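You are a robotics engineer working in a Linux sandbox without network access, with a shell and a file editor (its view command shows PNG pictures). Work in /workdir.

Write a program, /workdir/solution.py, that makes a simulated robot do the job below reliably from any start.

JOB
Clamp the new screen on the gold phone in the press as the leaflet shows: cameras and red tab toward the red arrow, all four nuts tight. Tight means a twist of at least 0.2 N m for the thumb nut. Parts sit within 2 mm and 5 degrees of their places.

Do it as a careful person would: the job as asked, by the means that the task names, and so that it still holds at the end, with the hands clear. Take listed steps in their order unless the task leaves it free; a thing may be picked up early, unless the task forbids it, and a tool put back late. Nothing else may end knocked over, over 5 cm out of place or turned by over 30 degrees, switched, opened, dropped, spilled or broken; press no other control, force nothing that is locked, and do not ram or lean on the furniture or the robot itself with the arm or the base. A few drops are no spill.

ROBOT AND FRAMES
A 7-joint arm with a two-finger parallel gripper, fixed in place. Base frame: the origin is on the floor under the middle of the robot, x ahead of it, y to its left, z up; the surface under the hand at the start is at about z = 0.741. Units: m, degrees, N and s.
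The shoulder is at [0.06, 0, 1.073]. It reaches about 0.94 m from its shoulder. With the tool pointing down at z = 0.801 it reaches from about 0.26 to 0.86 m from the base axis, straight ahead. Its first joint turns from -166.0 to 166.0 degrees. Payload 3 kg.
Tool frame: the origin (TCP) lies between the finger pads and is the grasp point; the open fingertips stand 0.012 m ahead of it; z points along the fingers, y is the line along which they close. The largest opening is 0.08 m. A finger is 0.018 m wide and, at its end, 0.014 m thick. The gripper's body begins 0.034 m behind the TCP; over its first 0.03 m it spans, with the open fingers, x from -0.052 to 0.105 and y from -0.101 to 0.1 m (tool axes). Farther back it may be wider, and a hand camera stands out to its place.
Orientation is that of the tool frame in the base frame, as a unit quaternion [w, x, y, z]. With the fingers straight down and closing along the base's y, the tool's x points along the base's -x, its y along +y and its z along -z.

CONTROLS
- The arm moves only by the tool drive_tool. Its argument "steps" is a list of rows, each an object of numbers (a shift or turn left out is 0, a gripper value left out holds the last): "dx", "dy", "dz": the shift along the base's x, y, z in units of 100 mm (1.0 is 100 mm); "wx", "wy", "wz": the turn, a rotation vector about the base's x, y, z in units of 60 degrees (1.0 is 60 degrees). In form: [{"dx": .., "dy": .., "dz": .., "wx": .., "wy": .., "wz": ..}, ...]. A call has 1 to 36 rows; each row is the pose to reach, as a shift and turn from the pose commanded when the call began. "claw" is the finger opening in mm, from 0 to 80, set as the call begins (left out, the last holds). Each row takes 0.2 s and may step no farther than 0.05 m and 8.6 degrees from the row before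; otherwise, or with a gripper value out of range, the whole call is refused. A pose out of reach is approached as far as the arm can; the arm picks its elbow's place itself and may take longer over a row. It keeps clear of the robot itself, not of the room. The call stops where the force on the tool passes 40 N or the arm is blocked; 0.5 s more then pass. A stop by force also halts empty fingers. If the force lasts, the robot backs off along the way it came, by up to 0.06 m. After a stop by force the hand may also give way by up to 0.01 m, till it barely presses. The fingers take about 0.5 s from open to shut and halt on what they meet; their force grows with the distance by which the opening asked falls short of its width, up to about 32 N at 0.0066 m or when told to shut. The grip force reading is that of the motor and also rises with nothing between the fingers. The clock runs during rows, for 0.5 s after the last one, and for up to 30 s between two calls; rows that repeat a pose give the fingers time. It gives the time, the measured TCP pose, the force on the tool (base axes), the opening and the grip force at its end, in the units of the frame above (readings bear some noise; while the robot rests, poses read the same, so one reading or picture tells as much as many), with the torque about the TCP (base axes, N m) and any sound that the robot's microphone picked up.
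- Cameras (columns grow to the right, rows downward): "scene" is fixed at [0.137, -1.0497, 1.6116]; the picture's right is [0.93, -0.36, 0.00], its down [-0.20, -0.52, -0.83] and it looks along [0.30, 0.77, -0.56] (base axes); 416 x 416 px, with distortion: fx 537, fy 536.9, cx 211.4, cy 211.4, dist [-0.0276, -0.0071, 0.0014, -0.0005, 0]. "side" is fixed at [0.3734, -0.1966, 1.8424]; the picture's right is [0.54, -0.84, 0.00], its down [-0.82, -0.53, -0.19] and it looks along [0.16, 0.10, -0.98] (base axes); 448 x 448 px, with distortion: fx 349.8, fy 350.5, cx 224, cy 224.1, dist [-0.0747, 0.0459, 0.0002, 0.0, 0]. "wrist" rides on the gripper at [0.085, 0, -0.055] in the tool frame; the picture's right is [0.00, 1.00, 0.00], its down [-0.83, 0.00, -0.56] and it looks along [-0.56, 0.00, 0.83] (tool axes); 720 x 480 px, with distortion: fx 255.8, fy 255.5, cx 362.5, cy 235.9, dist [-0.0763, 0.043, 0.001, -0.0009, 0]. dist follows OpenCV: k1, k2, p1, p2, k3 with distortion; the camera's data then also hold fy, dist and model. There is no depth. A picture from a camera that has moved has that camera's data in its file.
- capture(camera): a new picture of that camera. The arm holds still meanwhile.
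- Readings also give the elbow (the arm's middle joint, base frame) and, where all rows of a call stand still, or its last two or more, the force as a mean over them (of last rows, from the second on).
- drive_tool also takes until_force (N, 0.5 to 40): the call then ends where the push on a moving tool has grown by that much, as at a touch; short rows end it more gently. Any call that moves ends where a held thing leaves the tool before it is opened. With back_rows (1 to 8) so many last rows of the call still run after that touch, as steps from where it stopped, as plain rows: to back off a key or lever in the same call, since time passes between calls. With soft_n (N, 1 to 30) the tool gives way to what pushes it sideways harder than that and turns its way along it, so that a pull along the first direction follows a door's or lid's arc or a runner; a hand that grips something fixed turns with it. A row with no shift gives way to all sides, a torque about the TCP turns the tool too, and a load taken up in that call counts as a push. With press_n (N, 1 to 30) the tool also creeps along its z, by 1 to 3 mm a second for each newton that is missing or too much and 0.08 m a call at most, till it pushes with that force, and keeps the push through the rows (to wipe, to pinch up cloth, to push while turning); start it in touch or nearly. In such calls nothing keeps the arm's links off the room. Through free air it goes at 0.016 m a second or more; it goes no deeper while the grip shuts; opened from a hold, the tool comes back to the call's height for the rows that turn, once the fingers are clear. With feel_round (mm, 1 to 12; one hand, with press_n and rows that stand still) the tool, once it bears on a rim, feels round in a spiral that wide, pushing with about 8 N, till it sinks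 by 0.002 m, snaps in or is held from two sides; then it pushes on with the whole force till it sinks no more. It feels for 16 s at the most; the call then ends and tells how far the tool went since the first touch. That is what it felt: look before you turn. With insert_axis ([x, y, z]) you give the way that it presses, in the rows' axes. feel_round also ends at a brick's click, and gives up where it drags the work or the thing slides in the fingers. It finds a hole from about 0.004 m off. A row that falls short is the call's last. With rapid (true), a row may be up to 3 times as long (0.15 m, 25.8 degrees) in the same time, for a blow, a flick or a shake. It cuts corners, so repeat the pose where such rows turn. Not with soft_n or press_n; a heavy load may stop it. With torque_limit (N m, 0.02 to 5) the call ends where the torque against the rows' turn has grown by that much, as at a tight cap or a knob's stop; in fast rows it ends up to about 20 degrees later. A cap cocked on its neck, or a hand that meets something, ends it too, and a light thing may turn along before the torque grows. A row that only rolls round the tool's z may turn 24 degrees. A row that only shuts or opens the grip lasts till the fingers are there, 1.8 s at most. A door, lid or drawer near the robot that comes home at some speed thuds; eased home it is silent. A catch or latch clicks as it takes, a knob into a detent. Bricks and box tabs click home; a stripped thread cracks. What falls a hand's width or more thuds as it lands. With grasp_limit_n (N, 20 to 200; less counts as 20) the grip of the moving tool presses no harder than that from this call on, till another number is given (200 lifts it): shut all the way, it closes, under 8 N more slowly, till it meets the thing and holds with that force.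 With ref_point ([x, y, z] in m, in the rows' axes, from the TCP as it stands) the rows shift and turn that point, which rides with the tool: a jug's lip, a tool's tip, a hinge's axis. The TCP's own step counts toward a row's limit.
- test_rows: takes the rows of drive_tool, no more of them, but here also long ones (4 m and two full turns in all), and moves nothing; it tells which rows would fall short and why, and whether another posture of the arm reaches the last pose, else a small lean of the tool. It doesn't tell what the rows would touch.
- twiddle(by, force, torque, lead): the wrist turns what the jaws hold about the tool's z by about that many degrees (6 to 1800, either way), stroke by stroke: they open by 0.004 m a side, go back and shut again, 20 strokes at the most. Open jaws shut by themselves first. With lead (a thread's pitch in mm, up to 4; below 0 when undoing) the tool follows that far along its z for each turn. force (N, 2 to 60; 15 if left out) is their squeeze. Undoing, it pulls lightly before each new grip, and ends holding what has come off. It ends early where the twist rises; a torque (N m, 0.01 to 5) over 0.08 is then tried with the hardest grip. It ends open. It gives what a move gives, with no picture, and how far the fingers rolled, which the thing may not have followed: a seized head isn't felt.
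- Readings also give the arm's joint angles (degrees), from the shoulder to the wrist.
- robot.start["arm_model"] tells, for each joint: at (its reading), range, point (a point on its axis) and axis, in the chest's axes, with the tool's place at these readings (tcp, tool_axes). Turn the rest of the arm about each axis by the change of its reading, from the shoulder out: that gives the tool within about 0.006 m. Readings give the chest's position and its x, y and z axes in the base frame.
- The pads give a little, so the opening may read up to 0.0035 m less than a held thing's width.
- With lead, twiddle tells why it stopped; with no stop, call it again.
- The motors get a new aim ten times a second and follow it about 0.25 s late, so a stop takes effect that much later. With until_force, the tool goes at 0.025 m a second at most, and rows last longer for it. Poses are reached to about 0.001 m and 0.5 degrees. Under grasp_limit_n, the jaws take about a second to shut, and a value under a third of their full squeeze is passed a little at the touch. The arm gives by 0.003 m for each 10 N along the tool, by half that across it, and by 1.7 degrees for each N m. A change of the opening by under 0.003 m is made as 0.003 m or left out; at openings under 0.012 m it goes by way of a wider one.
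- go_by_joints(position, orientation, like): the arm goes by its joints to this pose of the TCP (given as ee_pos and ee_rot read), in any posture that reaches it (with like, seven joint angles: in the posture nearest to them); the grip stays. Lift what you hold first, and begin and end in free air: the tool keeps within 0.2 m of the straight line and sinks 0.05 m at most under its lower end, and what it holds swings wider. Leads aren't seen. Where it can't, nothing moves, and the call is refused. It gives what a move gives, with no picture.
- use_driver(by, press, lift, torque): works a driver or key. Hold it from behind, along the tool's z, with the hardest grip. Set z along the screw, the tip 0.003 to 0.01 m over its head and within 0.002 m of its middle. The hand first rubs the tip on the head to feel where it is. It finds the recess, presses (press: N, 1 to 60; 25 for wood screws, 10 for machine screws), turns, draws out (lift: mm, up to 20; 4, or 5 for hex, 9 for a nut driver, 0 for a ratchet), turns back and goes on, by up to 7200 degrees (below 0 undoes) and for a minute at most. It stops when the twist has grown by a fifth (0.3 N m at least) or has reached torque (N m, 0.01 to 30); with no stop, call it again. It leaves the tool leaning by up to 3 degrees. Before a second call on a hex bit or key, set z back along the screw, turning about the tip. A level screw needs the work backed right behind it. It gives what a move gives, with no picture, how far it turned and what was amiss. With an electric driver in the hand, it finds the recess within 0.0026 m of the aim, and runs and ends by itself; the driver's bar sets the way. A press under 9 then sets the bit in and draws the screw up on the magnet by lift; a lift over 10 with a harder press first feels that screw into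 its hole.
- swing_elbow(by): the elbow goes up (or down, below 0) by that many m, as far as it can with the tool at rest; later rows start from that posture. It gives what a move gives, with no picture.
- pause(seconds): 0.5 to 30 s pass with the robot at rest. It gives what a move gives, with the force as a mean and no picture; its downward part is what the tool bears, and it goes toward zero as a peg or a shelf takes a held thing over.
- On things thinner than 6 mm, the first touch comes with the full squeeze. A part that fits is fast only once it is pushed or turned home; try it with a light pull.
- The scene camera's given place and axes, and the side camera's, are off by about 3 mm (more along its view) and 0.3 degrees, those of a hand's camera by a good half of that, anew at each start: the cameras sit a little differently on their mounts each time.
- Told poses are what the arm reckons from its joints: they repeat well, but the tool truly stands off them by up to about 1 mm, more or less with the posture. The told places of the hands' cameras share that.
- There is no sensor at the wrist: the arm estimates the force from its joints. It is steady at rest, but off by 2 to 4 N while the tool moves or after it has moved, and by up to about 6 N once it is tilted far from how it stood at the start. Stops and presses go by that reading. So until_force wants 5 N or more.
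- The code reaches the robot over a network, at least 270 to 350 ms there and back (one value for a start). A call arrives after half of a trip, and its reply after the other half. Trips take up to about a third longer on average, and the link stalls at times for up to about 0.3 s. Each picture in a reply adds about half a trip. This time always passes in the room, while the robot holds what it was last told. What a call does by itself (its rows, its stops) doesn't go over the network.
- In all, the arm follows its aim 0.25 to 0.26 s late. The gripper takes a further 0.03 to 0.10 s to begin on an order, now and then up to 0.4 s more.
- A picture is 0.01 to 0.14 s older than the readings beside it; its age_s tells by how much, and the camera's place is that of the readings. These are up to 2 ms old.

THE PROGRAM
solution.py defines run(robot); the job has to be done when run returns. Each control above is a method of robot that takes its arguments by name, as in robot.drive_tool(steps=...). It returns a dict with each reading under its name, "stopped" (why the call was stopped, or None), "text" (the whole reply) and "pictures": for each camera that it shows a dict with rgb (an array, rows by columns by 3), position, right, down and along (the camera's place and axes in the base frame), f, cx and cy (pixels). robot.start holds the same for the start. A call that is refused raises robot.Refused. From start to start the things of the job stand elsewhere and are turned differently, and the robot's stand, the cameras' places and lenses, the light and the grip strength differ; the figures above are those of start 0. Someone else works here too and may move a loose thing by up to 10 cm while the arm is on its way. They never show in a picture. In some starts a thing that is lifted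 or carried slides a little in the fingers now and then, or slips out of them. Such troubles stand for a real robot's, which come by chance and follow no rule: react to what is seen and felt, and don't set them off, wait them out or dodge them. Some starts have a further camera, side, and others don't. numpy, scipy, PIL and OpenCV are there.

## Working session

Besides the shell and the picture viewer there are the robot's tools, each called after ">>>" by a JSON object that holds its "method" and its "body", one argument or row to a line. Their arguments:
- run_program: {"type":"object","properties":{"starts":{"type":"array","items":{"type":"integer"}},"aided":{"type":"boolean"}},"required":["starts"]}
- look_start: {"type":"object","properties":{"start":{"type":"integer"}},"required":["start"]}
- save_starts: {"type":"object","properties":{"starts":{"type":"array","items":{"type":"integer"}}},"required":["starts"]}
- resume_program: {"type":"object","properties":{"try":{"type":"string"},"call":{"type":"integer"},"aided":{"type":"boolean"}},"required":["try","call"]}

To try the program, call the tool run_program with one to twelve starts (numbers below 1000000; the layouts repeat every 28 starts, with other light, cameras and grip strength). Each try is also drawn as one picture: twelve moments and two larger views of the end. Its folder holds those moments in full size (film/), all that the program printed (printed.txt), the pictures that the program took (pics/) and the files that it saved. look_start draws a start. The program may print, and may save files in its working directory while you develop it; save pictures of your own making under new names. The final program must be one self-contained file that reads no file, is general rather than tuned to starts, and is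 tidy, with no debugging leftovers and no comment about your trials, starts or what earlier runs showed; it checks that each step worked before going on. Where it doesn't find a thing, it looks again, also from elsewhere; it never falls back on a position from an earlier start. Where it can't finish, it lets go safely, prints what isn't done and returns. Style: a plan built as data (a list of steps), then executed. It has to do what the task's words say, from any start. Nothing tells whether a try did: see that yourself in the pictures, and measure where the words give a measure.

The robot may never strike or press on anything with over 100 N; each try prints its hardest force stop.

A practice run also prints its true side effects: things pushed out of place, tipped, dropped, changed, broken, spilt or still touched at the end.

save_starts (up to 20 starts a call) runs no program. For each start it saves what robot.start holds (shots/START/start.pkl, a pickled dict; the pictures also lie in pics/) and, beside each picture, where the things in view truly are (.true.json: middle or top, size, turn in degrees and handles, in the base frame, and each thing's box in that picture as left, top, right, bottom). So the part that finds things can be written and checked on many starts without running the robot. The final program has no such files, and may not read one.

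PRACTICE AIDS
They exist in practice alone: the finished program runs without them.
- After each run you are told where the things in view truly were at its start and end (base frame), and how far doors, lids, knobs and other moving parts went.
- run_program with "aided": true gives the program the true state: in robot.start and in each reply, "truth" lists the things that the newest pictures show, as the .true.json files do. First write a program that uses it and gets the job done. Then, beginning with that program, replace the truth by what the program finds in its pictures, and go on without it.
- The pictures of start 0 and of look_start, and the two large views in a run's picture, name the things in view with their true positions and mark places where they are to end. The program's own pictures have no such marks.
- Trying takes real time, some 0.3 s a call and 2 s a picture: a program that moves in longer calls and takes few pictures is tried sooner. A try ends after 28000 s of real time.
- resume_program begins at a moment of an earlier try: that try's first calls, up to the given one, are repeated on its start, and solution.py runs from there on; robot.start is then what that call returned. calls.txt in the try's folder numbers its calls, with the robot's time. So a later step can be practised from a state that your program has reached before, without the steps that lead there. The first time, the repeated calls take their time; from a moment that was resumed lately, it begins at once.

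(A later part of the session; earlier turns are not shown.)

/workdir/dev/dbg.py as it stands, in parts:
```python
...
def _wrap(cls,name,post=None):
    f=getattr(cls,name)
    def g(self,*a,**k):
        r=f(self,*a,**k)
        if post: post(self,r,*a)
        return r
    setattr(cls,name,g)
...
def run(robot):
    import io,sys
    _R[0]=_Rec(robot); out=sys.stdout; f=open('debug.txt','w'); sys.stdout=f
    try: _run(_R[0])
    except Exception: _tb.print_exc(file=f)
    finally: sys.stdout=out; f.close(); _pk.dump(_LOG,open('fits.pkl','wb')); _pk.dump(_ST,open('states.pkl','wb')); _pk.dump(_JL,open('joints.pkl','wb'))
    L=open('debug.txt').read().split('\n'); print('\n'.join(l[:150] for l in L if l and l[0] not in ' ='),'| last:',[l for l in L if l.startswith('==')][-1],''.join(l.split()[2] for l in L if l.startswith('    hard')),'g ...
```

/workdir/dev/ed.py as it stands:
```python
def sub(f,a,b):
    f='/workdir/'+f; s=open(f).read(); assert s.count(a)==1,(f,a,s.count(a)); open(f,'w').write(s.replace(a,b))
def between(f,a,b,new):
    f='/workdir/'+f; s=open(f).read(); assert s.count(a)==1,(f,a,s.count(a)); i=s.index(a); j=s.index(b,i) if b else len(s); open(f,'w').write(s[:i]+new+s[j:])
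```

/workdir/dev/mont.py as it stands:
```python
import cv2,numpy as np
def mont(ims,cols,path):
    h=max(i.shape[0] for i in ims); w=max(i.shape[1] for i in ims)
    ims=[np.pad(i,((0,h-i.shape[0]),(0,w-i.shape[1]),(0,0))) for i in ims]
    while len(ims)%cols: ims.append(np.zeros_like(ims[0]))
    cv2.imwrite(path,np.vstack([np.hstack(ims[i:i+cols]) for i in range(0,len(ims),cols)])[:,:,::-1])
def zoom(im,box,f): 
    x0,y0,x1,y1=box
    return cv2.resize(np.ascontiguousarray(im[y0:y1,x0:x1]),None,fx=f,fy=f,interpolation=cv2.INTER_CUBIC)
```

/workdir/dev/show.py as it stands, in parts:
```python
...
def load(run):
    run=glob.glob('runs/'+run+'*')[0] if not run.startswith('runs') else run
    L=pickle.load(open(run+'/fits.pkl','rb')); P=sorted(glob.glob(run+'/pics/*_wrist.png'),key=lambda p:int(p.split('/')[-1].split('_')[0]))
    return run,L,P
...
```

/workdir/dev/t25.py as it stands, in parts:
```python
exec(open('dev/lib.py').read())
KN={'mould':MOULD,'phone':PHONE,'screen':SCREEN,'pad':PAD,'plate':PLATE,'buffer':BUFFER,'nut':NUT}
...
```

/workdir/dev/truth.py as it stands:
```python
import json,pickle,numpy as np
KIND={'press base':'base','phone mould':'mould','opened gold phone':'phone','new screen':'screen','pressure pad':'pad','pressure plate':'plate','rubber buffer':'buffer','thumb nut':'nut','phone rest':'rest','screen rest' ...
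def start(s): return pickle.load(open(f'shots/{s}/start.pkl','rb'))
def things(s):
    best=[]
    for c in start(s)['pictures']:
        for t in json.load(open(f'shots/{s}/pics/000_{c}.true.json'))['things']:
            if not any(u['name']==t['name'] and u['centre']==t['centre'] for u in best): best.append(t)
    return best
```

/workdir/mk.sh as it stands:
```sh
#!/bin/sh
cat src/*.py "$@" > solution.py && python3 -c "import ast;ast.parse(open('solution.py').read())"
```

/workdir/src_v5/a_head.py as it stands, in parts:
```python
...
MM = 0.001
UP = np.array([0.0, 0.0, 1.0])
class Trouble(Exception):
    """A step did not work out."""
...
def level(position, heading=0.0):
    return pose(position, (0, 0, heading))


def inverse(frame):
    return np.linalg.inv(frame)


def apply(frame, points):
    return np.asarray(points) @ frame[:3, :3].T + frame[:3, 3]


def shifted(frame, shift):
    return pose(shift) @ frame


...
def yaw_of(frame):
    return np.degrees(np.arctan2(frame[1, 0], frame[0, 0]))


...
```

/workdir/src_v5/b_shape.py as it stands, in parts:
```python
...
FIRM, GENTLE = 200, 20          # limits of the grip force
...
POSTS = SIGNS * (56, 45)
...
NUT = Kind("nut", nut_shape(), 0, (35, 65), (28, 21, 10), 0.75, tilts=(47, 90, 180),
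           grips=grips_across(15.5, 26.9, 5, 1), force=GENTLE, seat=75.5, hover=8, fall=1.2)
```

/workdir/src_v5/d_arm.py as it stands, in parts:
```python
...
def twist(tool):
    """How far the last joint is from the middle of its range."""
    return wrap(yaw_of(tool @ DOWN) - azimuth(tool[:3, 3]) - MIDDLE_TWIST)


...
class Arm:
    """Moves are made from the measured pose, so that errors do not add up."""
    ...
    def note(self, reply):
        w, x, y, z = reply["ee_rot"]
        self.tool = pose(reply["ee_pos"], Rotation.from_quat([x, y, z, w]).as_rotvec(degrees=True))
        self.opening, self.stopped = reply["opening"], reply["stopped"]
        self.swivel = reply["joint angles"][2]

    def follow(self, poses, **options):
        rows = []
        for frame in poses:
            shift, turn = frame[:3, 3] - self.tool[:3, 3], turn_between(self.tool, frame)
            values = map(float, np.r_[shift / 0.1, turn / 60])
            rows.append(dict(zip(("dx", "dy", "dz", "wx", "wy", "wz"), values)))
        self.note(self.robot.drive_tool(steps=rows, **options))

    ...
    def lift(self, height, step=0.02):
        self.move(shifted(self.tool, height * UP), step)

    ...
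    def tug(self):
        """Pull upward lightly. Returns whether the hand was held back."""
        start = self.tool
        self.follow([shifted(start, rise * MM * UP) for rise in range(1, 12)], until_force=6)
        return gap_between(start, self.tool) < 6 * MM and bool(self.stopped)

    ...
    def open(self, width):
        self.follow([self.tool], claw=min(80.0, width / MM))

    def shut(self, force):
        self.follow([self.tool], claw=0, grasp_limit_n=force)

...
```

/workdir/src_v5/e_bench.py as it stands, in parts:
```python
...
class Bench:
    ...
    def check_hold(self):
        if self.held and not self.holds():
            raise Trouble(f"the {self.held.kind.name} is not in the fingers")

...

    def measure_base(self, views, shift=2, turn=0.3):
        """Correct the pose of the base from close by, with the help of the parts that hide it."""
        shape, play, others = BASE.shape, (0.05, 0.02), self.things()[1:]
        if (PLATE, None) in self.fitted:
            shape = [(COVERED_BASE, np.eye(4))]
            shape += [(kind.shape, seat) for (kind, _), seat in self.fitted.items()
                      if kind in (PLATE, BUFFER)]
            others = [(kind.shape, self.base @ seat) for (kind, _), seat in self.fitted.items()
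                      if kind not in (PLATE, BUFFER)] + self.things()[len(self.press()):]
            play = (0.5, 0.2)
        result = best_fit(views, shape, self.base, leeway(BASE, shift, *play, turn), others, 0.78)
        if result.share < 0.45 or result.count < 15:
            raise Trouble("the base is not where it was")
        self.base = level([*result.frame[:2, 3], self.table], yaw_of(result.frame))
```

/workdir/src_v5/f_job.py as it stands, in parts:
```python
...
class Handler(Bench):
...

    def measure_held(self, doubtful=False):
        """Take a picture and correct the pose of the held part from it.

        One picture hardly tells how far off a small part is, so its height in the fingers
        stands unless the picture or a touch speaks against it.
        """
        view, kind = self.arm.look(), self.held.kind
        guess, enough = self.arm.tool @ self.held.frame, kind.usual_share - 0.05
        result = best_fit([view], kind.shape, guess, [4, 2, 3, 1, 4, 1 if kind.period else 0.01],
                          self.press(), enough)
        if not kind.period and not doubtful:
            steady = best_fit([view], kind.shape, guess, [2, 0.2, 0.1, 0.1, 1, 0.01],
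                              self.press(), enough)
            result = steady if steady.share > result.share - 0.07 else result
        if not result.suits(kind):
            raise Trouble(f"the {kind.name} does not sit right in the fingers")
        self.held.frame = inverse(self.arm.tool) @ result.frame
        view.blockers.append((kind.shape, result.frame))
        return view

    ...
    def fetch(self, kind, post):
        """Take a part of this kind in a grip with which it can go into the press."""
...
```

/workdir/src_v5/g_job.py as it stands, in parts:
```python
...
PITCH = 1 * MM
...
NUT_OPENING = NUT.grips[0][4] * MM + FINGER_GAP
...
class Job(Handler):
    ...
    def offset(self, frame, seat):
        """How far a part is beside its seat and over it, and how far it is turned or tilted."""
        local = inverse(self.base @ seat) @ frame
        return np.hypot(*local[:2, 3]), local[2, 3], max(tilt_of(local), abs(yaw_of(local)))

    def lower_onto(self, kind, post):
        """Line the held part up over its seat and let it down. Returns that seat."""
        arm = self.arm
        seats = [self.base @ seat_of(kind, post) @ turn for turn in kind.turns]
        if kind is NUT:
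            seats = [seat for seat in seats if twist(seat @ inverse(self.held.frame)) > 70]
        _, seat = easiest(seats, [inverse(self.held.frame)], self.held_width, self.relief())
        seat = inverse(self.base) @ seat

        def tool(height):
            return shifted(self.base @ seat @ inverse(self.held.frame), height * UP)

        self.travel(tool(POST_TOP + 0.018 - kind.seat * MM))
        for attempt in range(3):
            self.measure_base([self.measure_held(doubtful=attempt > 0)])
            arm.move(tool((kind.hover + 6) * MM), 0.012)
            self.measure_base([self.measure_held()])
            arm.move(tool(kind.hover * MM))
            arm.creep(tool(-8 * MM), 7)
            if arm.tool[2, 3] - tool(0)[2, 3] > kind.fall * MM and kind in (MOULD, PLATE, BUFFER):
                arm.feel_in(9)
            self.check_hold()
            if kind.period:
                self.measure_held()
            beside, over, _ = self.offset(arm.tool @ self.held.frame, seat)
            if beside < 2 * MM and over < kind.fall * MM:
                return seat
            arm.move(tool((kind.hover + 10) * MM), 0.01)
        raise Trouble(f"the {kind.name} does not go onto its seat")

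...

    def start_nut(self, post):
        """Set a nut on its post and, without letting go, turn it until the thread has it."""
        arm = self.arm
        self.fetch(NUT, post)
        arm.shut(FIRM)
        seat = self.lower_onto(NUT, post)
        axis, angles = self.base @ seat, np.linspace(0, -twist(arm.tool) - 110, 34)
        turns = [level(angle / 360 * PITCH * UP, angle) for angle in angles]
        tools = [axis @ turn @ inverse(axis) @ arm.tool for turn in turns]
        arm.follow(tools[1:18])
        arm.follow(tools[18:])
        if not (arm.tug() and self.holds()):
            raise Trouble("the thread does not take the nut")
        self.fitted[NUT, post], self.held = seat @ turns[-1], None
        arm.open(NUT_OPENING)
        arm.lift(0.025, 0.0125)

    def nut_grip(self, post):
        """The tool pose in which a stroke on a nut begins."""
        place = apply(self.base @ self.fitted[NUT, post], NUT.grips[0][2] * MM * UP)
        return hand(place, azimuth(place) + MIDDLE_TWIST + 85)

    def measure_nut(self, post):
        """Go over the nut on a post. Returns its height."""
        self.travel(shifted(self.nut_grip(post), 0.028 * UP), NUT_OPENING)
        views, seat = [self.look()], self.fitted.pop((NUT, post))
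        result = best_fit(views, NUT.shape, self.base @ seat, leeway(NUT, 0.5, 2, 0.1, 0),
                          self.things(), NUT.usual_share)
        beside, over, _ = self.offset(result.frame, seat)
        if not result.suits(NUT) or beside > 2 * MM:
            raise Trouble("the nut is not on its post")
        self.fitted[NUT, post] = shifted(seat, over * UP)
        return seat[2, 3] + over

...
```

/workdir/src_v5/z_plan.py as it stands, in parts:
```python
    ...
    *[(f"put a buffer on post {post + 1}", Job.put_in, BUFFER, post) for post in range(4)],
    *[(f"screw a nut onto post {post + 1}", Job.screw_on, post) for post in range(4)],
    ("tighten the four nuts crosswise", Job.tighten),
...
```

```bash
cd /workdir && cat > dev/t28.py <<'E'
exec(open('dev/lib.py').read()); import re
np.set_printoptions(linewidth=200,suppress=True,precision=1)
for f in sorted(glob.glob('runs/033*/debug.txt')):
    L=open(f).read().split('\n'); step=''; J={j[0]:j for j in pickle.load(open(f.replace('debug.txt','joints.pkl'),'rb'))}; FL=pickle.load(open(f.replace('debug.txt','fits.pkl'),'rb'))
    for i,l in enumerate(L):
        if l.startswith('=='): step=l
        if 'screw a nut' in step and l.startswith('      offset') and 'drive_tool' in L[i-1] and 'measure_base' in L[i-2]:
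            n=int(L[i-1].split()[0][1:]); p=int(L[i-2].split()[1][1:]); post=int(step.split()[-1])-1
            B=[e for e in FL if e[1]==p and e[0]=='measure_base'][-1][5]; H=[e for e in FL if e[1]==p and e[0]=='measure_held'][-1]
            ax=apply(level([*B[:2,3],0],yaw_of(B)),np.r_[POSTS[post]*MM,0])[:2]; d=H[5][:2,3]-H[2][0][2][:2,3]
            later=[e for e in FL if e[1]>p and e[0]=='measure_nut' and np.linalg.norm(e[5][:2,3]-ax)<.01][0][5][:2,3]
            print(f[13:17],n,'FAIL' if 'thread' in L[i+1] else '    ',l.split()[1:4:2],*[(np.array(J[k][3][:2])+d-ax)*1e3 for k in (n-1,n,n+1,n+2,n+3)],'dz',[round((J[k][3][2]-J[n][3][2])*1e3,1) for k in(n+1,n+2,n+3)],'nut later',(later-ax)*1e3)
E
python3 dev/t28.py
```

```text
t140 244      ['0.2', '-0.7'] [0.2 0.4] [ 0. -0.] [-2.4  0.6] [-1.3  2.6] [-1.3  2.6] dz [-0.4, -0.6, -0.5] nut later [-0.2  0.2]
t140 297 FAIL ['0.5', '0.3'] [0.1 0.3] [0.5 0.3] [-0.7 -0.6] [-0.4  0.6] [-0.8  0.5] dz [0.0, -0.3, 9.7] nut later [-0.4 -0.3]
t140 343      ['0.3', '0.9'] [-0.1  0.4] [-0.1  0.3] [-0.3 -0.1] [-0.4  0.2] [-0.4  0.2] dz [-0.1, -0.7, -0.7] nut later [-0.2  0. ]
t140 399      ['0.4', '0.8'] [-0.1  0.7] [0.  0.5] [-0.3  0.3] [-0.3  0.5] [-0.3  0.5] dz [-0.3, -0.5, -0.5] nut later [0.3 0.3]
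t140 452      ['0.5', '1.1'] [0.6 0.4] [-0.1  0.4] [-0.6  0.5] [-0.4  0.8] [-0.4  0.8] dz [-0.3, -0.5, -0.5] nut later [0.1 0.3]
t141 252      ['0.5', '0.5'] [-0.4 -0.1] [-0.5  0.2] [0.  0.2] [ 0.  -0.2] [ 0.  -0.2] dz [-0.3, -0.4, -0.4] nut later [-0.5 -0. ]
t141 319      ['0.6', '0.9'] [0.2 0.7] [-0.6 -0.4] [-0.7 -0.3] [-0.6 -0.1] [-0.6 -0.1] dz [-0.2, -0.3, -0.3] nut later [-0.7 -0.4]
t141 373      ['0.5', '-0.5'] [0.5 0.2] [0.4 0.1] [-0.   0.1] [-0.1  0.6] [-0.6  0.9] dz [0.0, -0.1, -0.1] nut later [-0.3  0.4]
t141 459      ['0.2', '-0.4'] [-0.1 -0.2] [-0.1  0.1] [1.2 0. ] [ 0.8 -1.1] [ 0.7 -1.1] dz [-0.3, -0.3, -0.3] nut later [-0.2  0.2]
t142 341      ['1.1', '0.3'] [-0.7  0.6] [ 0.4 -0.9] [-2.5 -0.2] [-1.7  2.1] [-1.8  2. ] dz [-0.2, -0.7, -0.7] nut later [-0.5 -0.2]
t142 394      ['0.9', '0.3'] [-0.9 -0.3] [ 1. -0.] [-0.7 -0.2] [-0.8  1.5] [-2.2  0.1] dz [-0.9, -1.2, 0.1] nut later [-1.4 -1. ]
t142 451      ['0.2', '0.1'] [-0.2  0.2] [-0.1  0.3] [-0.2  0.3] [-0.3  0.7] [-0.4  0.8] dz [-0.3, -0.7, -0.7] nut later [0.1 0.4]
t142 509      ['0.6', '0.2'] [-0.2  0.4] [ 0.2 -0.4] [-0.5 -0.1] [-0.4  0.6] [-0.5  0.6] dz [-0.5, -0.7, -0.7] nut later [-0.4  0.2]
t144 284      ['1.0', '1.0'] [-0.3 -0. ] [ 1.  -0.2] [-1.  -0.4] [-1.1  1.3] [-1.   1.3] dz [-0.3, -0.5, -0.5] nut later [-0.1  0.3]
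t144 338 FAIL ['1.6', '-1.3'] [-0.5  0.6] [ 0.3 -1.4] [-0.9  1. ] [-0.5  1.1] [-1.   0.5] dz [-0.1, 0.0, 10.4] nut later [-0.3  0.5]
t144 384 FAIL ['1.1', '1.1'] [-0.7  1.4] [ 0.2 -0.8] [-0.9 -0. ] [-1.2  2. ] [-1.3  2.5] dz [-0.2, -0.4, 10.3] nut later [-0.3  0.5]
t144 431      ['1.0', '0.1'] [-0.9  0.1] [ 0.3 -0.9] [-3.1 -0.1] [-2.4  2.7] [-2.4  2.7] dz [0.0, -0.3, -0.3] nut later [-0.3  0.2]
t144 485      ['0.3', '0.5'] [ 0.9 -0.8] [-0.1 -0.3] [-0.9  0.2] [-0.5  1. ] [-0.6  1. ] dz [-0.1, -0.3, -0.3] nut later [-0.2  0.1]
t144 551      ['0.8', '-0.1'] [ 0.5 -0.9] [-0.6  0.5] [-0.3  0.6] [-0.2  0.2] [-0.2  0.2] dz [-0.2, -0.4, -0.4] nut later [-0.   0.4]
t146 378      ['0.8', '0.7'] [-0.5  0.3] [ 0.7 -0.5] [-1.1 -1.2] [-1.5  0.4] [-1.5  0.4] dz [-0.4, -0.6, -0.6] nut later [-0.3  0. ]
t146 432      ['0.5', '0.2'] [-0.4 -0.1] [-0.3  0.4] [-0.2  0.4] [-0.1  0.3] [-0.1  0.4] dz [-0.1, -0.2, -0.2] nut later [-0.3  0.6]
t146 485      ['0.3', '0.1'] [-0.1 -0.1] [-0.2  0.2] [-0.6 -0.1] [-0.9  0.4] [-0.9  0.4] dz [-0.3, -0.4, -0.4] nut later [-0.3  0.1]
t146 539      ['0.2', '-0.2'] [-0.1  0.5] [-0.2 -0.2] [-1.3 -0.6] [-1.8  0.6] [-1.8  0.6] dz [0.0, -0.5, -0.5] nut later [-0.3 -0.3]
t147 274      ['0.6', '0.1'] [ 0.6 -0.2] [-0.6 -0.1] [-1.7 -0.5] [-1.6  0.7] [-1.6  0.7] dz [-0.2, -0.3, -0.3] nut later [-0.5 -0.1]
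t147 328      ['0.3', '0.3'] [ 0.3 -0.5] [-0.3  0.3] [-0.2  0.3] [-0.3  0.3] [-0.3  0.3] dz [-0.3, -0.5, -0.5] nut later [-0.4  0. ]
t147 380      ['0.2', '0.5'] [ 0.3 -0.1] [-0.1 -0.1] [ 0.  -0.1] [-0.2 -0.2] [-2. -1.] dz [-0.2, -0.4, -0.3] nut later [-1.5 -1.4]
t147 461      ['0.5', '-0.4'] [0.5 0.1] [-0.6  0.1] [-1.4  0.2] [-1.4  0.7] [-1.4  0.7] dz [-0.2, -0.5, -0.5] nut later [-0.2  0.1]
t149 248      ['0.5', '0.2'] [ 0.  -0.4] [0.1 0.4] [-1.4  0.9] [-0.9  2.4] [-0.9  2.4] dz [0.0, -0.4, -0.4] nut later [-0.   0.4]
t149 302      ['0.4', '0.7'] [0.2 0.1] [ 0.1 -0.3] [ 0.8 -0.6] [-0.2  0.1] [-0.2  0.1] dz [-0.4, -0.2, -0.2] nut later [-0.2 -0.1]
t149 355 FAIL ['0.6', '0.8'] [-0.2 -1. ] [0.  0.5] [-1.8  1. ] [-1.   2.4] [-0.9  1.3] dz [0.0, -0.2, 10.3] nut later [0.1 0.2]
t149 400      ['0.8', '1.1'] [0.1 0.3] [-0.7  0.4] [-1.5  0.7] [-1.2  1.6] [-1.2  1.6] dz [-0.8, -1.1, -1.1] nut later [-0.2  0.3]
t149 458      ['0.6', '0.6'] [-0.1  0.7] [0.6 0.1] [-1.4  1. ] [-0.6  2.5] [-0.6  2.5] dz [-0.3, -0.6, -0.6] nut later [0.1 0.3]
t151 334      ['1.1', '0.7'] [-0.1  0.1] [ 0.7 -1. ] [-0.2 -1.5] [-0.5 -0.7] [-0.5 -0.7] dz [-0.2, -0.2, -0.2] nut later [-0.2 -0.7]
t151 387      ['0.5', '0.3'] [ 0.2 -0.4] [-0.3 -0.5] [ 0.6 -0.1] [ 1.1 -0.6] [ 1.1 -0.6] dz [0.0, -0.1, -0.1] nut later [-0.1 -0.2]
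t151 443      ['0.1', '0.2'] [-0.5  0.2] [ 0.1 -0.1] [ 0.2 -0.2] [ 0.3 -0.1] [ 0.2 -0.2] dz [-0.2, -0.3, -0.3] nut later [0.1 0.2]
t151 516      ['1.2', '-0.0'] [-0.4  0.8] [ 1.  -0.6] [-0.4 -1.5] [-0.9 -0.2] [-0.9 -0.2] dz [-0.2, -0.2, -0.2] nut later [-0.2 -0.2]
t153 242      ['1.1', '0.5'] [0.2 0.8] [ 0.3 -0.9] [-0.6 -0.3] [-0.5  0.4] [-0.7  0.6] dz [-0.3, -0.5, -0.5] nut later [-0.3  0.1]
t153 297 FAIL ['0.3', '0.5'] [ 0.3 -0.2] [ 0.2 -0.3] [-1.5  0.1] [-1.5  1.5] [-3.5  3.7] dz [0.2, 0.0, 9.9] nut later [ 0.1 -0. ]
t153 342      ['0.3', '0.8'] [-0.1 -0.5] [-0.1  0.1] [-1.2  0.6] [-1.2  2. ] [-1.2  2. ] dz [-0.1, -0.4, -0.4] nut later [-0.   0.2]
t153 398      ['0.2', '0.2'] [0.5 0.1] [-0.2  0.1] [-0.3  0.1] [-0.4  0.3] [-0.4  0.3] dz [-0.2, -0.5, -0.5] nut later [-0.1  0.1]
t153 451      ['0.8', '0.0'] [0.9 0.4] [-0.8 -0.1] [-0.2 -0.2] [-0.1 -0.7] [-0.1 -0.7] dz [-0.3, -0.8, -0.8] nut later [-0.3 -0.3]
t163 293      ['0.7', '-0.6'] [-1.1 -0.7] [-0.7  0.4] [-2.1  1.1] [-1.5  2.6] [-1.5  2.6] dz [-0.3, 0.1, 0.1] nut later [-0.5  0.1]
t163 345      ['0.1', '-0.3'] [-0.1  0.1] [0.  0.1] [-0.5  0.1] [-0.3  0.8] [-0.3  0.8] dz [-0.1, -0.1, -0.1] nut later [-0.2  0.2]
t163 398      ['0.4', '0.9'] [-0.4  0.1] [ 0.1 -0.5] [-1.1 -0.3] [-1.3  1.5] [-1.3  1.5] dz [-0.3, -0.4, -0.4] nut later [-0.2 -0.1]
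t163 447      ['0.4', '-0.2'] [-0.2 -0.2] [ 0.4 -0.2] [ 2.  -0.9] [-0.1 -2.2] [-0.4 -2.1] dz [0.0, -0.1, -0.1] nut later [-1.4 -0.6]
```

```bash
cd /workdir && cat dev/restore.py; sed -n 297,301p runs/033_start153/calls.txt | cut -c1-260
```

```text
# restore.py run title|index -> prints python source of restore(robot) for experiments
import pickle,sys,glob,numpy as np
run=glob.glob('runs/'+sys.argv[1]+'*')[0]; ST=pickle.load(open(run+'/states.pkl','rb'))
s=[x for t,x in ST if x['n']<=int(sys.argv[2])][-1]
np.set_printoptions(precision=7,threshold=9999,linewidth=999)
print('''
def restore(robot):
    from numpy import array, float32
    s=%r
    K={k.name:k for k in PARTS}
    job=Job.__new__(Job); arm=job.arm=Arm.__new__(Arm); arm.robot=robot; arm.note(robot.start); arm.mount,arm.correction=s['mount'],s['correction']
    job.base,job.home,job.leaflet,job.ground=s['base'],s['home'],s['leaflet'],s['ground']
    job.loose=[Part(K[k],f) for k,f in s['loose']]; job.rests=[(REST,f) for f in s['rests']]; job.fitted={(K[k],p):f for (k,p),f in s['fitted'].items()}
    job.held=None; job.held_width=0; job.taken_from=None
    return job
'''%s)
297 546.6 s drive_tool
298 550.8 s drive_tool
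299 554.8 s drive_tool
300 557.8 s drive_tool
301 559.1 s drive_tool
```

```bash
cd /workdir && cat > dev/x1.py <<'E'
# builds the nut-start experiment
exec(open('dev/lib.py').read())
C={}
for r,n,p,post in (('033_start140',297,74,1),('033_start144',338,86,1),('033_start144',384,98,1),('033_start149',355,81,2),('033_start153',297,74,1)):
    FL=pickle.load(open('runs/%s/fits.pkl'%r,'rb')); J={j[0]:j for j in pickle.load(open('runs/%s/joints.pkl'%r,'rb'))}
    B=[e for e in FL if e[1]==p and e[0]=='measure_base'][-1][5]; H=[e for e in FL if e[1]==p and e[0]=='measure_held'][-1]
    C[round(J[n][2])]=(apply(level([*B[:2,3],0],yaw_of(B)),np.r_[POSTS[post]*MM,0]).tolist(),(inverse(H[2][0][2])@H[5]).tolist())
open('/tmp/x1.py','w').write('''
C=%r
def run(robot):
    arm=Arm.__new__(Arm); arm.robot=robot; arm.note(robot.start)
    ax,held=C[min(C,key=lambda t:abs(t-robot.start['time']))]; nut=arm.tool@np.array(held)
    axis=level(ax); z0=arm.tool[2,3]
    angles=np.linspace(0,-twist(arm.tool)-110,34); PUSH=%s
    turns=[level((angle/360*PITCH-PUSH*MM)*UP,angle) for angle in angles]
    tools=[axis@turn@inverse(axis)@arm.tool for turn in turns]
    if %s: tools=[shifted(t,(np.array(ax)-(t@np.array(held))[:3,3])*(1,1,0)) for t in tools]
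    for part in (tools[1:18],tools[18:]):
        arm.follow(part); print('dz %%.1f'%%((arm.tool[2,3]-z0)*1e3),((arm.tool@np.array(held))[:2,3]-ax[:2]).round(4)*1e3,end=' ')
    print('turn',round(angles[-1]),'held back',arm.tug(),arm.opening)
'''%(C,sys.argv[1],sys.argv[2]))
E
python3 dev/x1.py 1 False && ./mk.sh /tmp/x1.py
```

```text
(no output)
```

>>> {"method": "resume_program", "body": {
  "try": "033_start153",
  "call": 297
}}

```text
start 153: the program ran to its end; ended at 558 s after 3 calls; force stops 0; side effects: press nut is still touched; picture: runs/034_start153/film.png
truly, at the start (base frame, m): press base middle [0.691, 0.085, 0.78], turned 173.0 degrees; phone mould middle [0.743, 0.267, 0.755], turned -89.0 degrees; opened gold phone middle [0.562, 0.284, 0.76], turned -94.0 degrees; new screen middle [0.662, 0.262, 0.757], turned -89.0 degrees; pressure pad middle [0.582, -0.243, 0.747], turned 105.0 degrees; pressure plate middle [0.756, -0.265, 0.755], turned 78.0 degrees; rubber buffer middle [0.445, 0.147, 0.748], turned -119.0 degrees; rubber buffer middle [0.751, -0.051, 0.75], turned -97.0 degrees; rubber buffer middle [0.575, 0.186, 0.75], turned -27.0 degrees; rubber buffer middle [0.463, 0.014, 0.748], turned -11.0 degrees; thumb nut middle [0.475, 0.102, 0.747], turned -170.0 degrees; thumb nut middle [0.661, -0.095, 0.749], turned 8.0 degrees; thumb nut middle [0.592, -0.043, 0.749], turned -37.0 degrees; thumb nut middle [0.594, -0.107, 0.749], turned 25.0 degrees; screen rest middle [0.662, 0.262, 0.749], turned -89.0 degrees
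truly, at the end (base frame, m): press base middle [0.691, 0.085, 0.78], turned 173.0 degrees; phone mould middle [0.691, 0.085, 0.77], turned 173.0 degrees; opened gold phone middle [0.691, 0.085, 0.771], turned 173.0 degrees; new screen middle [0.691, 0.085, 0.776], turned 173.0 degrees; pressure pad middle [0.691, 0.085, 0.783], turned -7.0 degrees; pressure plate middle [0.691, 0.085, 0.801], turned -7.0 degrees; rubber buffer middle [0.752, 0.122, 0.804], turned -147.0 degrees; rubber buffer middle [0.641, 0.137, 0.804], turned -125.0 degrees; rubber buffer middle [0.741, 0.033, 0.804], turned -70.0 degrees; rubber buffer middle [0.63, 0.048, 0.804], turned -9.0 degrees; thumb nut middle [0.475, 0.102, 0.747], turned -170.0 degrees; thumb nut middle [0.629, 0.048, 0.819], turned -97.0 degrees; thumb nut middle [0.751, 0.123, 0.833], turned -127.0 degrees; thumb nut middle [0.594, -0.107, 0.749], turned 25.0 degrees; screen rest middle [0.662, 0.262, 0.749], turned -89.0 degrees; leaflet middle [0.942, 0.065, 0.873], turned -90.0 degrees
dz -0.2 [ 0.9 -0. ] dz -0.4 [ 0.5 -1. ] turn -183 held back False 0.0253
```

```bash
cd /workdir && cat > dev/t29.py <<'E'
exec(open('dev/lib.py').read()); import re
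R=[]
for f in sorted(glob.glob('runs/03[23]*/debug.txt')):
    L=open(f).read().split('\n'); step=''; J={j[0]:j for j in pickle.load(open(f.replace('debug.txt','joints.pkl'),'rb'))}
    for i,l in enumerate(L):
        if l.startswith('=='): step=l
        if 'screw a nut' in step and l.startswith('      offset') and 'drive_tool' in L[i-1] and 'measure_base' in L[i-2] and ('thread' in L[i+1] or 'drive_tool' in L[i+1]):
            n=int(L[i-1].split()[0][1:]); R.append((round(J[n+2][4][6]-J[n][4][6]),'FAIL' if 'thread' in L[i+1] else ''))
print(*['%d%s'%r for r in sorted(R)])
E
python3 dev/t29.py; python3 dev/x1.py 1 True && ./mk.sh /tmp/x1.py
```

```text
158 160 160 160 160 160 161 162 162 163 163 164 164 164 165 165FAIL 165FAIL 166 166 166 166 166 166 166 166 166 167 167 167 167 167 167 167 167 167FAIL 168 168 168 168 168 168 168 168 168FAIL 168FAIL 169 169 169 170 170 170 170 170 170 171 171 171 172 172 172 172 172 172 172 172FAIL 173 173 173 174 174 174 174 174 175 175 175 175 176 177 178 182 182
```

>>> {"method": "resume_program", "body": {
  "try": "033_start153",
  "call": 297
}}

```text
start 153: the program ran to its end; ended at 557 s after 3 calls; force stops 0; side effects: press nut is still touched; picture: runs/035_start153/film.png
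truly, at the start (base frame, m): press base middle [0.691, 0.085, 0.78], turned 173.0 degrees; phone mould middle [0.743, 0.267, 0.755], turned -89.0 degrees; opened gold phone middle [0.562, 0.284, 0.76], turned -94.0 degrees; new screen middle [0.662, 0.262, 0.757], turned -89.0 degrees; pressure pad middle [0.582, -0.243, 0.747], turned 105.0 degrees; pressure plate middle [0.756, -0.265, 0.755], turned 78.0 degrees; rubber buffer middle [0.445, 0.147, 0.748], turned -119.0 degrees; rubber buffer middle [0.751, -0.051, 0.75], turned -97.0 degrees; rubber buffer middle [0.575, 0.186, 0.75], turned -27.0 degrees; rubber buffer middle [0.463, 0.014, 0.748], turned -11.0 degrees; thumb nut middle [0.475, 0.102, 0.747], turned -170.0 degrees; thumb nut middle [0.661, -0.095, 0.749], turned 8.0 degrees; thumb nut middle [0.592, -0.043, 0.749], turned -37.0 degrees; thumb nut middle [0.594, -0.107, 0.749], turned 25.0 degrees; screen rest middle [0.662, 0.262, 0.749], turned -89.0 degrees
truly, at the end (base frame, m): press base middle [0.691, 0.085, 0.78], turned 172.0 degrees; phone mould middle [0.691, 0.085, 0.77], turned 173.0 degrees; pressure plate middle [0.691, 0.085, 0.801], turned -7.0 degrees; rubber buffer middle [0.752, 0.122, 0.804], turned -147.0 degrees; rubber buffer middle [0.641, 0.137, 0.804], turned -125.0 degrees; rubber buffer middle [0.741, 0.033, 0.804], turned -70.0 degrees; rubber buffer middle [0.63, 0.048, 0.804], turned -9.0 degrees; thumb nut middle [0.475, 0.102, 0.747], turned -170.0 degrees; thumb nut middle [0.63, 0.048, 0.819], turned -97.0 degrees; thumb nut middle [0.752, 0.122, 0.826], turned -128.0 degrees; thumb nut middle [0.594, -0.107, 0.749], turned 25.0 degrees; screen rest middle [0.662, 0.262, 0.749], turned -89.0 degrees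; leaflet middle [0.942, 0.065, 0.873], turned -90.0 degrees; phone rest middle [0.562, 0.284, 0.749], turned -94.0 degrees
dz -0.2 [0.9 0. ] dz -0.4 [ 0.5 -1. ] turn -183 held back True 0.0253
```

```bash
cd /workdir && cat > dev/t29.py <<'E'
exec(open('dev/lib.py').read()); import re
R=[]
for f in sorted(glob.glob('runs/03[23]*/debug.txt')):
    L=open(f).read().split('\n'); step=''; FL=pickle.load(open(f.replace('debug.txt','fits.pkl'),'rb'))
    for i,l in enumerate(L):
        if l.startswith('=='): step=l
        if 'screw a nut' in step and l.startswith('      offset') and 'drive_tool' in L[i-1] and 'measure_base' in L[i-2] and ('thread' in L[i+1] or 'drive_tool' in L[i+1]):
            p=int(L[i-2].split()[1][1:]); H=[e for e in FL if e[1]==p and e[0]=='measure_held'][-1]
            R.append((round(twist(H[2][0][2])+110),'FAIL' if 'thread' in L[i+1] else ''))
print(*['%d%s'%r for r in sorted(R)])
E
python3 dev/t29.py
```

```text
180 180 180 180 181 181 181 181 181 181 181 181 182 182 182 182 183 183 183 183 183FAIL 185 185 185 186 186 186 186 186 186 186 186FAIL 187 187 187 187 188 188 188 188 188 188 188 188 188FAIL 188FAIL 189 189 189 189 189 189 189 189 189 189FAIL 190 190 190 190 190 191 191 192 192 192 193 193 193 193 193 193 193 193 193FAIL 194 194 194 194 194 194 195
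```

```bash
cd /workdir && sed -i 's/-twist(arm.tool)-110/-twist(arm.tool)-145/' dev/x1.py && python3 dev/x1.py 0.5 True && ./mk.sh /tmp/x1.py
```

```text
(no output)
```

>>> {"method": "resume_program", "body": {
  "try": "033_start144",
  "call": 338
}}

```text
start 144: the program ran to its end; ended at 657 s after 3 calls; force stops 0; side effects: press nut is still touched; picture: runs/036_start144/film.png
truly, at the start (base frame, m): press base middle [0.694, 0.161, 0.78], turned 102.0 degrees; phone mould middle [0.767, 0.405, 0.755], turned 72.0 degrees; opened gold phone middle [0.482, 0.348, 0.758], turned -73.0 degrees; new screen middle [0.622, 0.408, 0.757], turned -65.0 degrees; pressure pad middle [0.483, -0.179, 0.746], turned -62.0 degrees; pressure plate middle [0.74, -0.037, 0.755], turned -81.0 degrees; rubber buffer middle [0.566, 0.205, 0.75], turned 10.0 degrees; rubber buffer middle [0.533, 0.12, 0.75], turned 145.0 degrees; rubber buffer middle [0.444, -0.047, 0.748], turned 103.0 degrees; rubber buffer middle [0.582, 0.098, 0.75], turned -48.0 degrees; thumb nut middle [0.742, -0.149, 0.749], turned 18.0 degrees; thumb nut middle [0.364, -0.037, 0.747], turned 11.0 degrees; thumb nut middle [0.574, 0.0, 0.749], turned 60.0 degrees; thumb nut middle [0.471, 0.034, 0.747], turned -31.0 degrees; screen rest middle [0.622, 0.408, 0.749], turned -65.0 degrees
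truly, at the end (base frame, m): press base middle [0.693, 0.161, 0.78], turned 102.0 degrees; phone mould middle [0.694, 0.161, 0.77], turned 102.0 degrees; opened gold phone middle [0.694, 0.161, 0.771], turned 102.0 degrees; new screen middle [0.693, 0.161, 0.776], turned 102.0 degrees; pressure pad middle [0.694, 0.161, 0.783], turned 103.0 degrees; pressure plate middle [0.694, 0.161, 0.801], turned -78.0 degrees; rubber buffer middle [0.725, 0.225, 0.804], turned -75.0 degrees; rubber buffer middle [0.749, 0.116, 0.804], turned 174.0 degrees; rubber buffer middle [0.638, 0.206, 0.804], turned 131.0 degrees; rubber buffer middle [0.661, 0.097, 0.804], turned -27.0 degrees; thumb nut middle [0.637, 0.206, 0.82], turned 135.0 degrees; thumb nut middle [0.364, -0.037, 0.747], turned 11.0 degrees; thumb nut middle [0.75, 0.116, 0.834], turned -91.0 degrees; thumb nut middle [0.471, 0.034, 0.747], turned -31.0 degrees; leaflet middle [0.935, 0.163, 0.873], turned -90.0 degrees; screen rest middle [0.622, 0.408, 0.749], turned -65.0 degrees
dz 0.2 [0.1 1.3] dz 0.2 [ 0.5 -0.2] turn -223 held back False 0.0254
```

>>> {"method": "resume_program", "body": {
  "try": "033_start149",
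  "call": 355
}}

```text
start 149: the program ran to its end; ended at 708 s after 3 calls; force stops 0; side effects: press nut is still touched; picture: runs/037_start149/film.png
truly, at the start (base frame, m): press base middle [0.689, -0.058, 0.78], turned 0.0 degrees; phone mould middle [0.757, 0.267, 0.755], turned -77.0 degrees; opened gold phone middle [0.488, 0.167, 0.759], turned -70.0 degrees; new screen middle [0.619, 0.128, 0.757], turned -88.0 degrees; pressure pad middle [0.62, -0.194, 0.747], turned 15.0 degrees; pressure plate middle [0.815, -0.334, 0.755], turned -155.0 degrees; rubber buffer middle [0.785, 0.076, 0.75], turned 160.0 degrees; rubber buffer middle [0.481, 0.068, 0.748], turned -133.0 degrees; rubber buffer middle [0.717, 0.091, 0.75], turned -82.0 degrees; rubber buffer middle [0.388, -0.211, 0.748], turned -151.0 degrees; thumb nut middle [0.767, -0.198, 0.749], turned 120.0 degrees; thumb nut middle [0.575, -0.28, 0.749], turned 9.0 degrees; thumb nut middle [0.56, -0.036, 0.749], turned 95.0 degrees; thumb nut middle [0.493, -0.135, 0.747], turned -88.0 degrees; phone rest middle [0.488, 0.167, 0.748], turned -70.0 degrees; screen rest middle [0.619, 0.128, 0.749], turned -88.0 degrees
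truly, at the end (base frame, m): press base middle [0.688, -0.059, 0.78], turned 0.0 degrees; phone mould middle [0.688, -0.058, 0.77], turned 180.0 degrees; opened gold phone middle [0.688, -0.059, 0.771], turned 0.0 degrees; new screen middle [0.688, -0.058, 0.776], turned 0.0 degrees; pressure pad middle [0.688, -0.059, 0.783], turned 0.0 degrees; pressure plate middle [0.688, -0.059, 0.801], turned 180.0 degrees; rubber buffer middle [0.743, -0.104, 0.804], turned 176.0 degrees; rubber buffer middle [0.632, -0.103, 0.804], turned -155.0 degrees; rubber buffer middle [0.632, -0.013, 0.804], turned -98.0 degrees; rubber buffer middle [0.744, -0.014, 0.804], turned -121.0 degrees; thumb nut middle [0.767, -0.198, 0.749], turned 120.0 degrees; thumb nut middle [0.744, -0.014, 0.82], turned 116.0 degrees; thumb nut middle [0.633, -0.014, 0.835], turned 7.0 degrees; thumb nut middle [0.632, -0.103, 0.82], turned -6.0 degrees; screen rest middle [0.619, 0.128, 0.749], turned -88.0 degrees; phone rest middle [0.488, 0.167, 0.748], turned -70.0 degrees
dz -0.4 [0.1 0.3] dz -0.2 [-0.1  0.2] turn -221 held back False 0.0254
```

>>> {"method": "resume_program", "body": {
  "try": "033_start140",
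  "call": 297
}}

```text
start 140: the program ran to its end; ended at 571 s after 3 calls; force stops 0; side effects: press nut is still touched; picture: runs/038_start140/film.png
truly, at the start (base frame, m): press base middle [0.742, -0.015, 0.78], turned -93.0 degrees; phone mould middle [0.752, 0.265, 0.755], turned -93.0 degrees; opened gold phone middle [0.552, 0.262, 0.76], turned -71.0 degrees; new screen middle [0.666, 0.225, 0.757], turned -93.0 degrees; pressure pad middle [0.56, -0.051, 0.747], turned -69.0 degrees; pressure plate middle [0.725, -0.201, 0.755], turned 1.0 degrees; rubber buffer middle [0.634, -0.031, 0.75], turned 86.0 degrees; rubber buffer middle [0.619, 0.05, 0.75], turned -163.0 degrees; rubber buffer middle [0.52, -0.269, 0.75], turned 167.0 degrees; rubber buffer middle [0.397, -0.224, 0.748], turned -139.0 degrees; thumb nut middle [0.573, 0.08, 0.749], turned 130.0 degrees; thumb nut middle [0.767, -0.353, 0.749], turned -104.0 degrees; thumb nut middle [0.564, -0.169, 0.749], turned 6.0 degrees; thumb nut middle [0.581, -0.305, 0.749], turned -137.0 degrees
truly, at the end (base frame, m): press base middle [0.742, -0.015, 0.78], turned -93.0 degrees; phone mould middle [0.742, -0.015, 0.77], turned -93.0 degrees; opened gold phone middle [0.743, -0.016, 0.771], turned -93.0 degrees; new screen middle [0.743, -0.015, 0.776], turned -93.0 degrees; pressure pad middle [0.743, -0.015, 0.783], turned -93.0 degrees; pressure plate middle [0.742, -0.015, 0.801], turned 87.0 degrees; rubber buffer middle [0.79, 0.038, 0.804], turned 120.0 degrees; rubber buffer middle [0.694, -0.069, 0.804], turned -127.0 degrees; rubber buffer middle [0.785, -0.073, 0.804], turned 179.0 degrees; rubber buffer middle [0.7, 0.044, 0.804], turned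 -102.0 degrees; thumb nut middle [0.573, 0.08, 0.749], turned 130.0 degrees; thumb nut middle [0.767, -0.353, 0.749], turned -104.0 degrees; thumb nut middle [0.784, -0.073, 0.82], turned 110.0 degrees; thumb nut middle [0.7, 0.043, 0.826], turned 121.0 degrees; screen rest middle [0.666, 0.225, 0.749], turned -93.0 degrees; leaflet middle [0.94, 0.091, 0.873], turned -90.0 degrees
dz -0.3 [0.1 0.3] dz -0.1 [ 0.5 -0.5] turn -228 held back True 0.0253
```

```bash
cd /workdir && diff -r src src_v5 && python3 dev/x1.py 2.5 True && ./mk.sh /tmp/x1.py
```

```text
(no output)
```

>>> {"method": "resume_program", "body": {
  "try": "033_start149",
  "call": 355
}}

```text
start 149: the program ran to its end; ended at 707 s after 3 calls; force stops 0; side effects: press nut is still touched; picture: runs/039_start149/film.png
truly, at the start (base frame, m): press base middle [0.689, -0.058, 0.78], turned 0.0 degrees; phone mould middle [0.757, 0.267, 0.755], turned -77.0 degrees; opened gold phone middle [0.488, 0.167, 0.759], turned -70.0 degrees; new screen middle [0.619, 0.128, 0.757], turned -88.0 degrees; pressure pad middle [0.62, -0.194, 0.747], turned 15.0 degrees; pressure plate middle [0.815, -0.334, 0.755], turned -155.0 degrees; rubber buffer middle [0.785, 0.076, 0.75], turned 160.0 degrees; rubber buffer middle [0.481, 0.068, 0.748], turned -133.0 degrees; rubber buffer middle [0.717, 0.091, 0.75], turned -82.0 degrees; rubber buffer middle [0.388, -0.211, 0.748], turned -151.0 degrees; thumb nut middle [0.767, -0.198, 0.749], turned 120.0 degrees; thumb nut middle [0.575, -0.28, 0.749], turned 9.0 degrees; thumb nut middle [0.56, -0.036, 0.749], turned 95.0 degrees; thumb nut middle [0.493, -0.135, 0.747], turned -88.0 degrees; phone rest middle [0.488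, 0.167, 0.748], turned -70.0 degrees; screen rest middle [0.619, 0.128, 0.749], turned -88.0 degrees
truly, at the end (base frame, m): press base middle [0.688, -0.059, 0.78], turned 0.0 degrees; phone mould middle [0.688, -0.058, 0.77], turned 180.0 degrees; pressure plate middle [0.688, -0.059, 0.801], turned 180.0 degrees; rubber buffer middle [0.743, -0.104, 0.804], turned 176.0 degrees; rubber buffer middle [0.632, -0.103, 0.804], turned -155.0 degrees; rubber buffer middle [0.632, -0.013, 0.804], turned -98.0 degrees; rubber buffer middle [0.744, -0.014, 0.804], turned -121.0 degrees; thumb nut middle [0.767, -0.198, 0.749], turned 120.0 degrees; thumb nut middle [0.744, -0.014, 0.82], turned 116.0 degrees; thumb nut middle [0.632, -0.013, 0.825], turned 7.0 degrees; thumb nut middle [0.632, -0.103, 0.82], turned -6.0 degrees; screen rest middle [0.619, 0.128, 0.749], turned -88.0 degrees; phone rest middle [0.488, 0.167, 0.748], turned -70.0 degrees; leaflet middle [0.936, 0.005, 0.873], turned -91.0 degrees
dz -0.4 [0.1 0.4] dz -2.0 [-0.2  0.7] turn -221 held back True 0.0254
```

>>> {"method": "resume_program", "body": {
  "try": "033_start144",
  "call": 338
}}

```text
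start 144: the program ran to its end; ended at 657 s after 3 calls; force stops 0; side effects: press nut is still touched; picture: runs/040_start144/film.png
truly, at the start (base frame, m): press base middle [0.694, 0.161, 0.78], turned 102.0 degrees; phone mould middle [0.767, 0.405, 0.755], turned 72.0 degrees; opened gold phone middle [0.482, 0.348, 0.758], turned -73.0 degrees; new screen middle [0.622, 0.408, 0.757], turned -65.0 degrees; pressure pad middle [0.483, -0.179, 0.746], turned -62.0 degrees; pressure plate middle [0.74, -0.037, 0.755], turned -81.0 degrees; rubber buffer middle [0.566, 0.205, 0.75], turned 10.0 degrees; rubber buffer middle [0.533, 0.12, 0.75], turned 145.0 degrees; rubber buffer middle [0.444, -0.047, 0.748], turned 103.0 degrees; rubber buffer middle [0.582, 0.098, 0.75], turned -48.0 degrees; thumb nut middle [0.742, -0.149, 0.749], turned 18.0 degrees; thumb nut middle [0.364, -0.037, 0.747], turned 11.0 degrees; thumb nut middle [0.574, 0.0, 0.749], turned 60.0 degrees; thumb nut middle [0.471, 0.034, 0.747], turned -31.0 degrees; screen rest middle [0.622, 0.408, 0.749], turned -65.0 degrees
truly, at the end (base frame, m): press base middle [0.693, 0.161, 0.78], turned 102.0 degrees; phone mould middle [0.694, 0.161, 0.77], turned 102.0 degrees; opened gold phone middle [0.694, 0.161, 0.771], turned 102.0 degrees; pressure plate middle [0.693, 0.161, 0.801], turned -78.0 degrees; rubber buffer middle [0.725, 0.225, 0.804], turned -75.0 degrees; rubber buffer middle [0.749, 0.116, 0.804], turned 174.0 degrees; rubber buffer middle [0.638, 0.206, 0.804], turned 131.0 degrees; rubber buffer middle [0.661, 0.097, 0.804], turned -27.0 degrees; thumb nut middle [0.637, 0.206, 0.82], turned 135.0 degrees; thumb nut middle [0.364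, -0.037, 0.747], turned 11.0 degrees; thumb nut middle [0.749, 0.116, 0.831], turned -92.0 degrees; thumb nut middle [0.471, 0.034, 0.747], turned -31.0 degrees; leaflet middle [0.935, 0.163, 0.873], turned -90.0 degrees; screen rest middle [0.622, 0.408, 0.749], turned -65.0 degrees; phone rest middle [0.482, 0.348, 0.747], turned -73.0 degrees
dz 0.2 [0.7 0.7] dz -0.3 [0.2 0.9] turn -223 held back False 0.0254
```

```bash
cd /workdir && python3 - <<'E'
exec(open('dev/ed.py').read())
s=open('src/g_job.py').read()
a=s.index('    def start_nut(self, post):'); b=s.index('    def nut_grip(self, post):')
s=s[:a]+'''    def start_nut(self, post):
        """Set a nut on its post and turn it, with a light push, until the thread holds it."""
        arm = self.arm
        self.fetch(NUT, post)
        arm.shut(FIRM)
        for attempt in range(3):
            seat = self.lower_onto(NUT, post, doubtful=attempt > 0)
            _, over, _ = self.offset(arm.tool @ self.held.frame, seat)
            pushed = self.base @ shifted(seat, (over - (1 + attempt / 2) * MM) * UP)
            tools = [pushed @ level(angle / 360 * PITCH * UP, angle) @ inverse(self.held.frame)
                     for angle in np.linspace(0, -twist(arm.tool) - 125, 40)]
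            arm.follow(tools[:20])
            arm.follow(tools[20:])
            caught = arm.tug()
            self.check_hold()
            if caught:
                self.fitted[NUT, post], self.held = shifted(seat, -PITCH / 2 * UP), None
                arm.open(NUT_OPENING)
                return arm.lift(0.025, 0.0125)
        raise Trouble("the thread does not take the nut")

'''+s[b:]
open('src/g_job.py','w').write(s)
sub('src/g_job.py','def lower_onto(self, kind, post):','def lower_onto(self, kind, post, doubtful=False):')
sub('src/g_job.py','self.measure_held(doubtful=attempt > 0)])','self.measure_held(doubtful or attempt > 0)])')
sub('src/g_job.py','inverse(self.held.frame)) > 70]','inverse(self.held.frame)) > 90]')
E
cat >> dev/dbg.py <<'E'

_wrap(Arm,'tug',lambda s,r:print('    tug',r) if r else print('Tug missed'))
E
awk 'length>100{print FILENAME":"FNR": "length}' src/*.py; ./mk.sh dev/dbg.py
```

```text
(no output)
```

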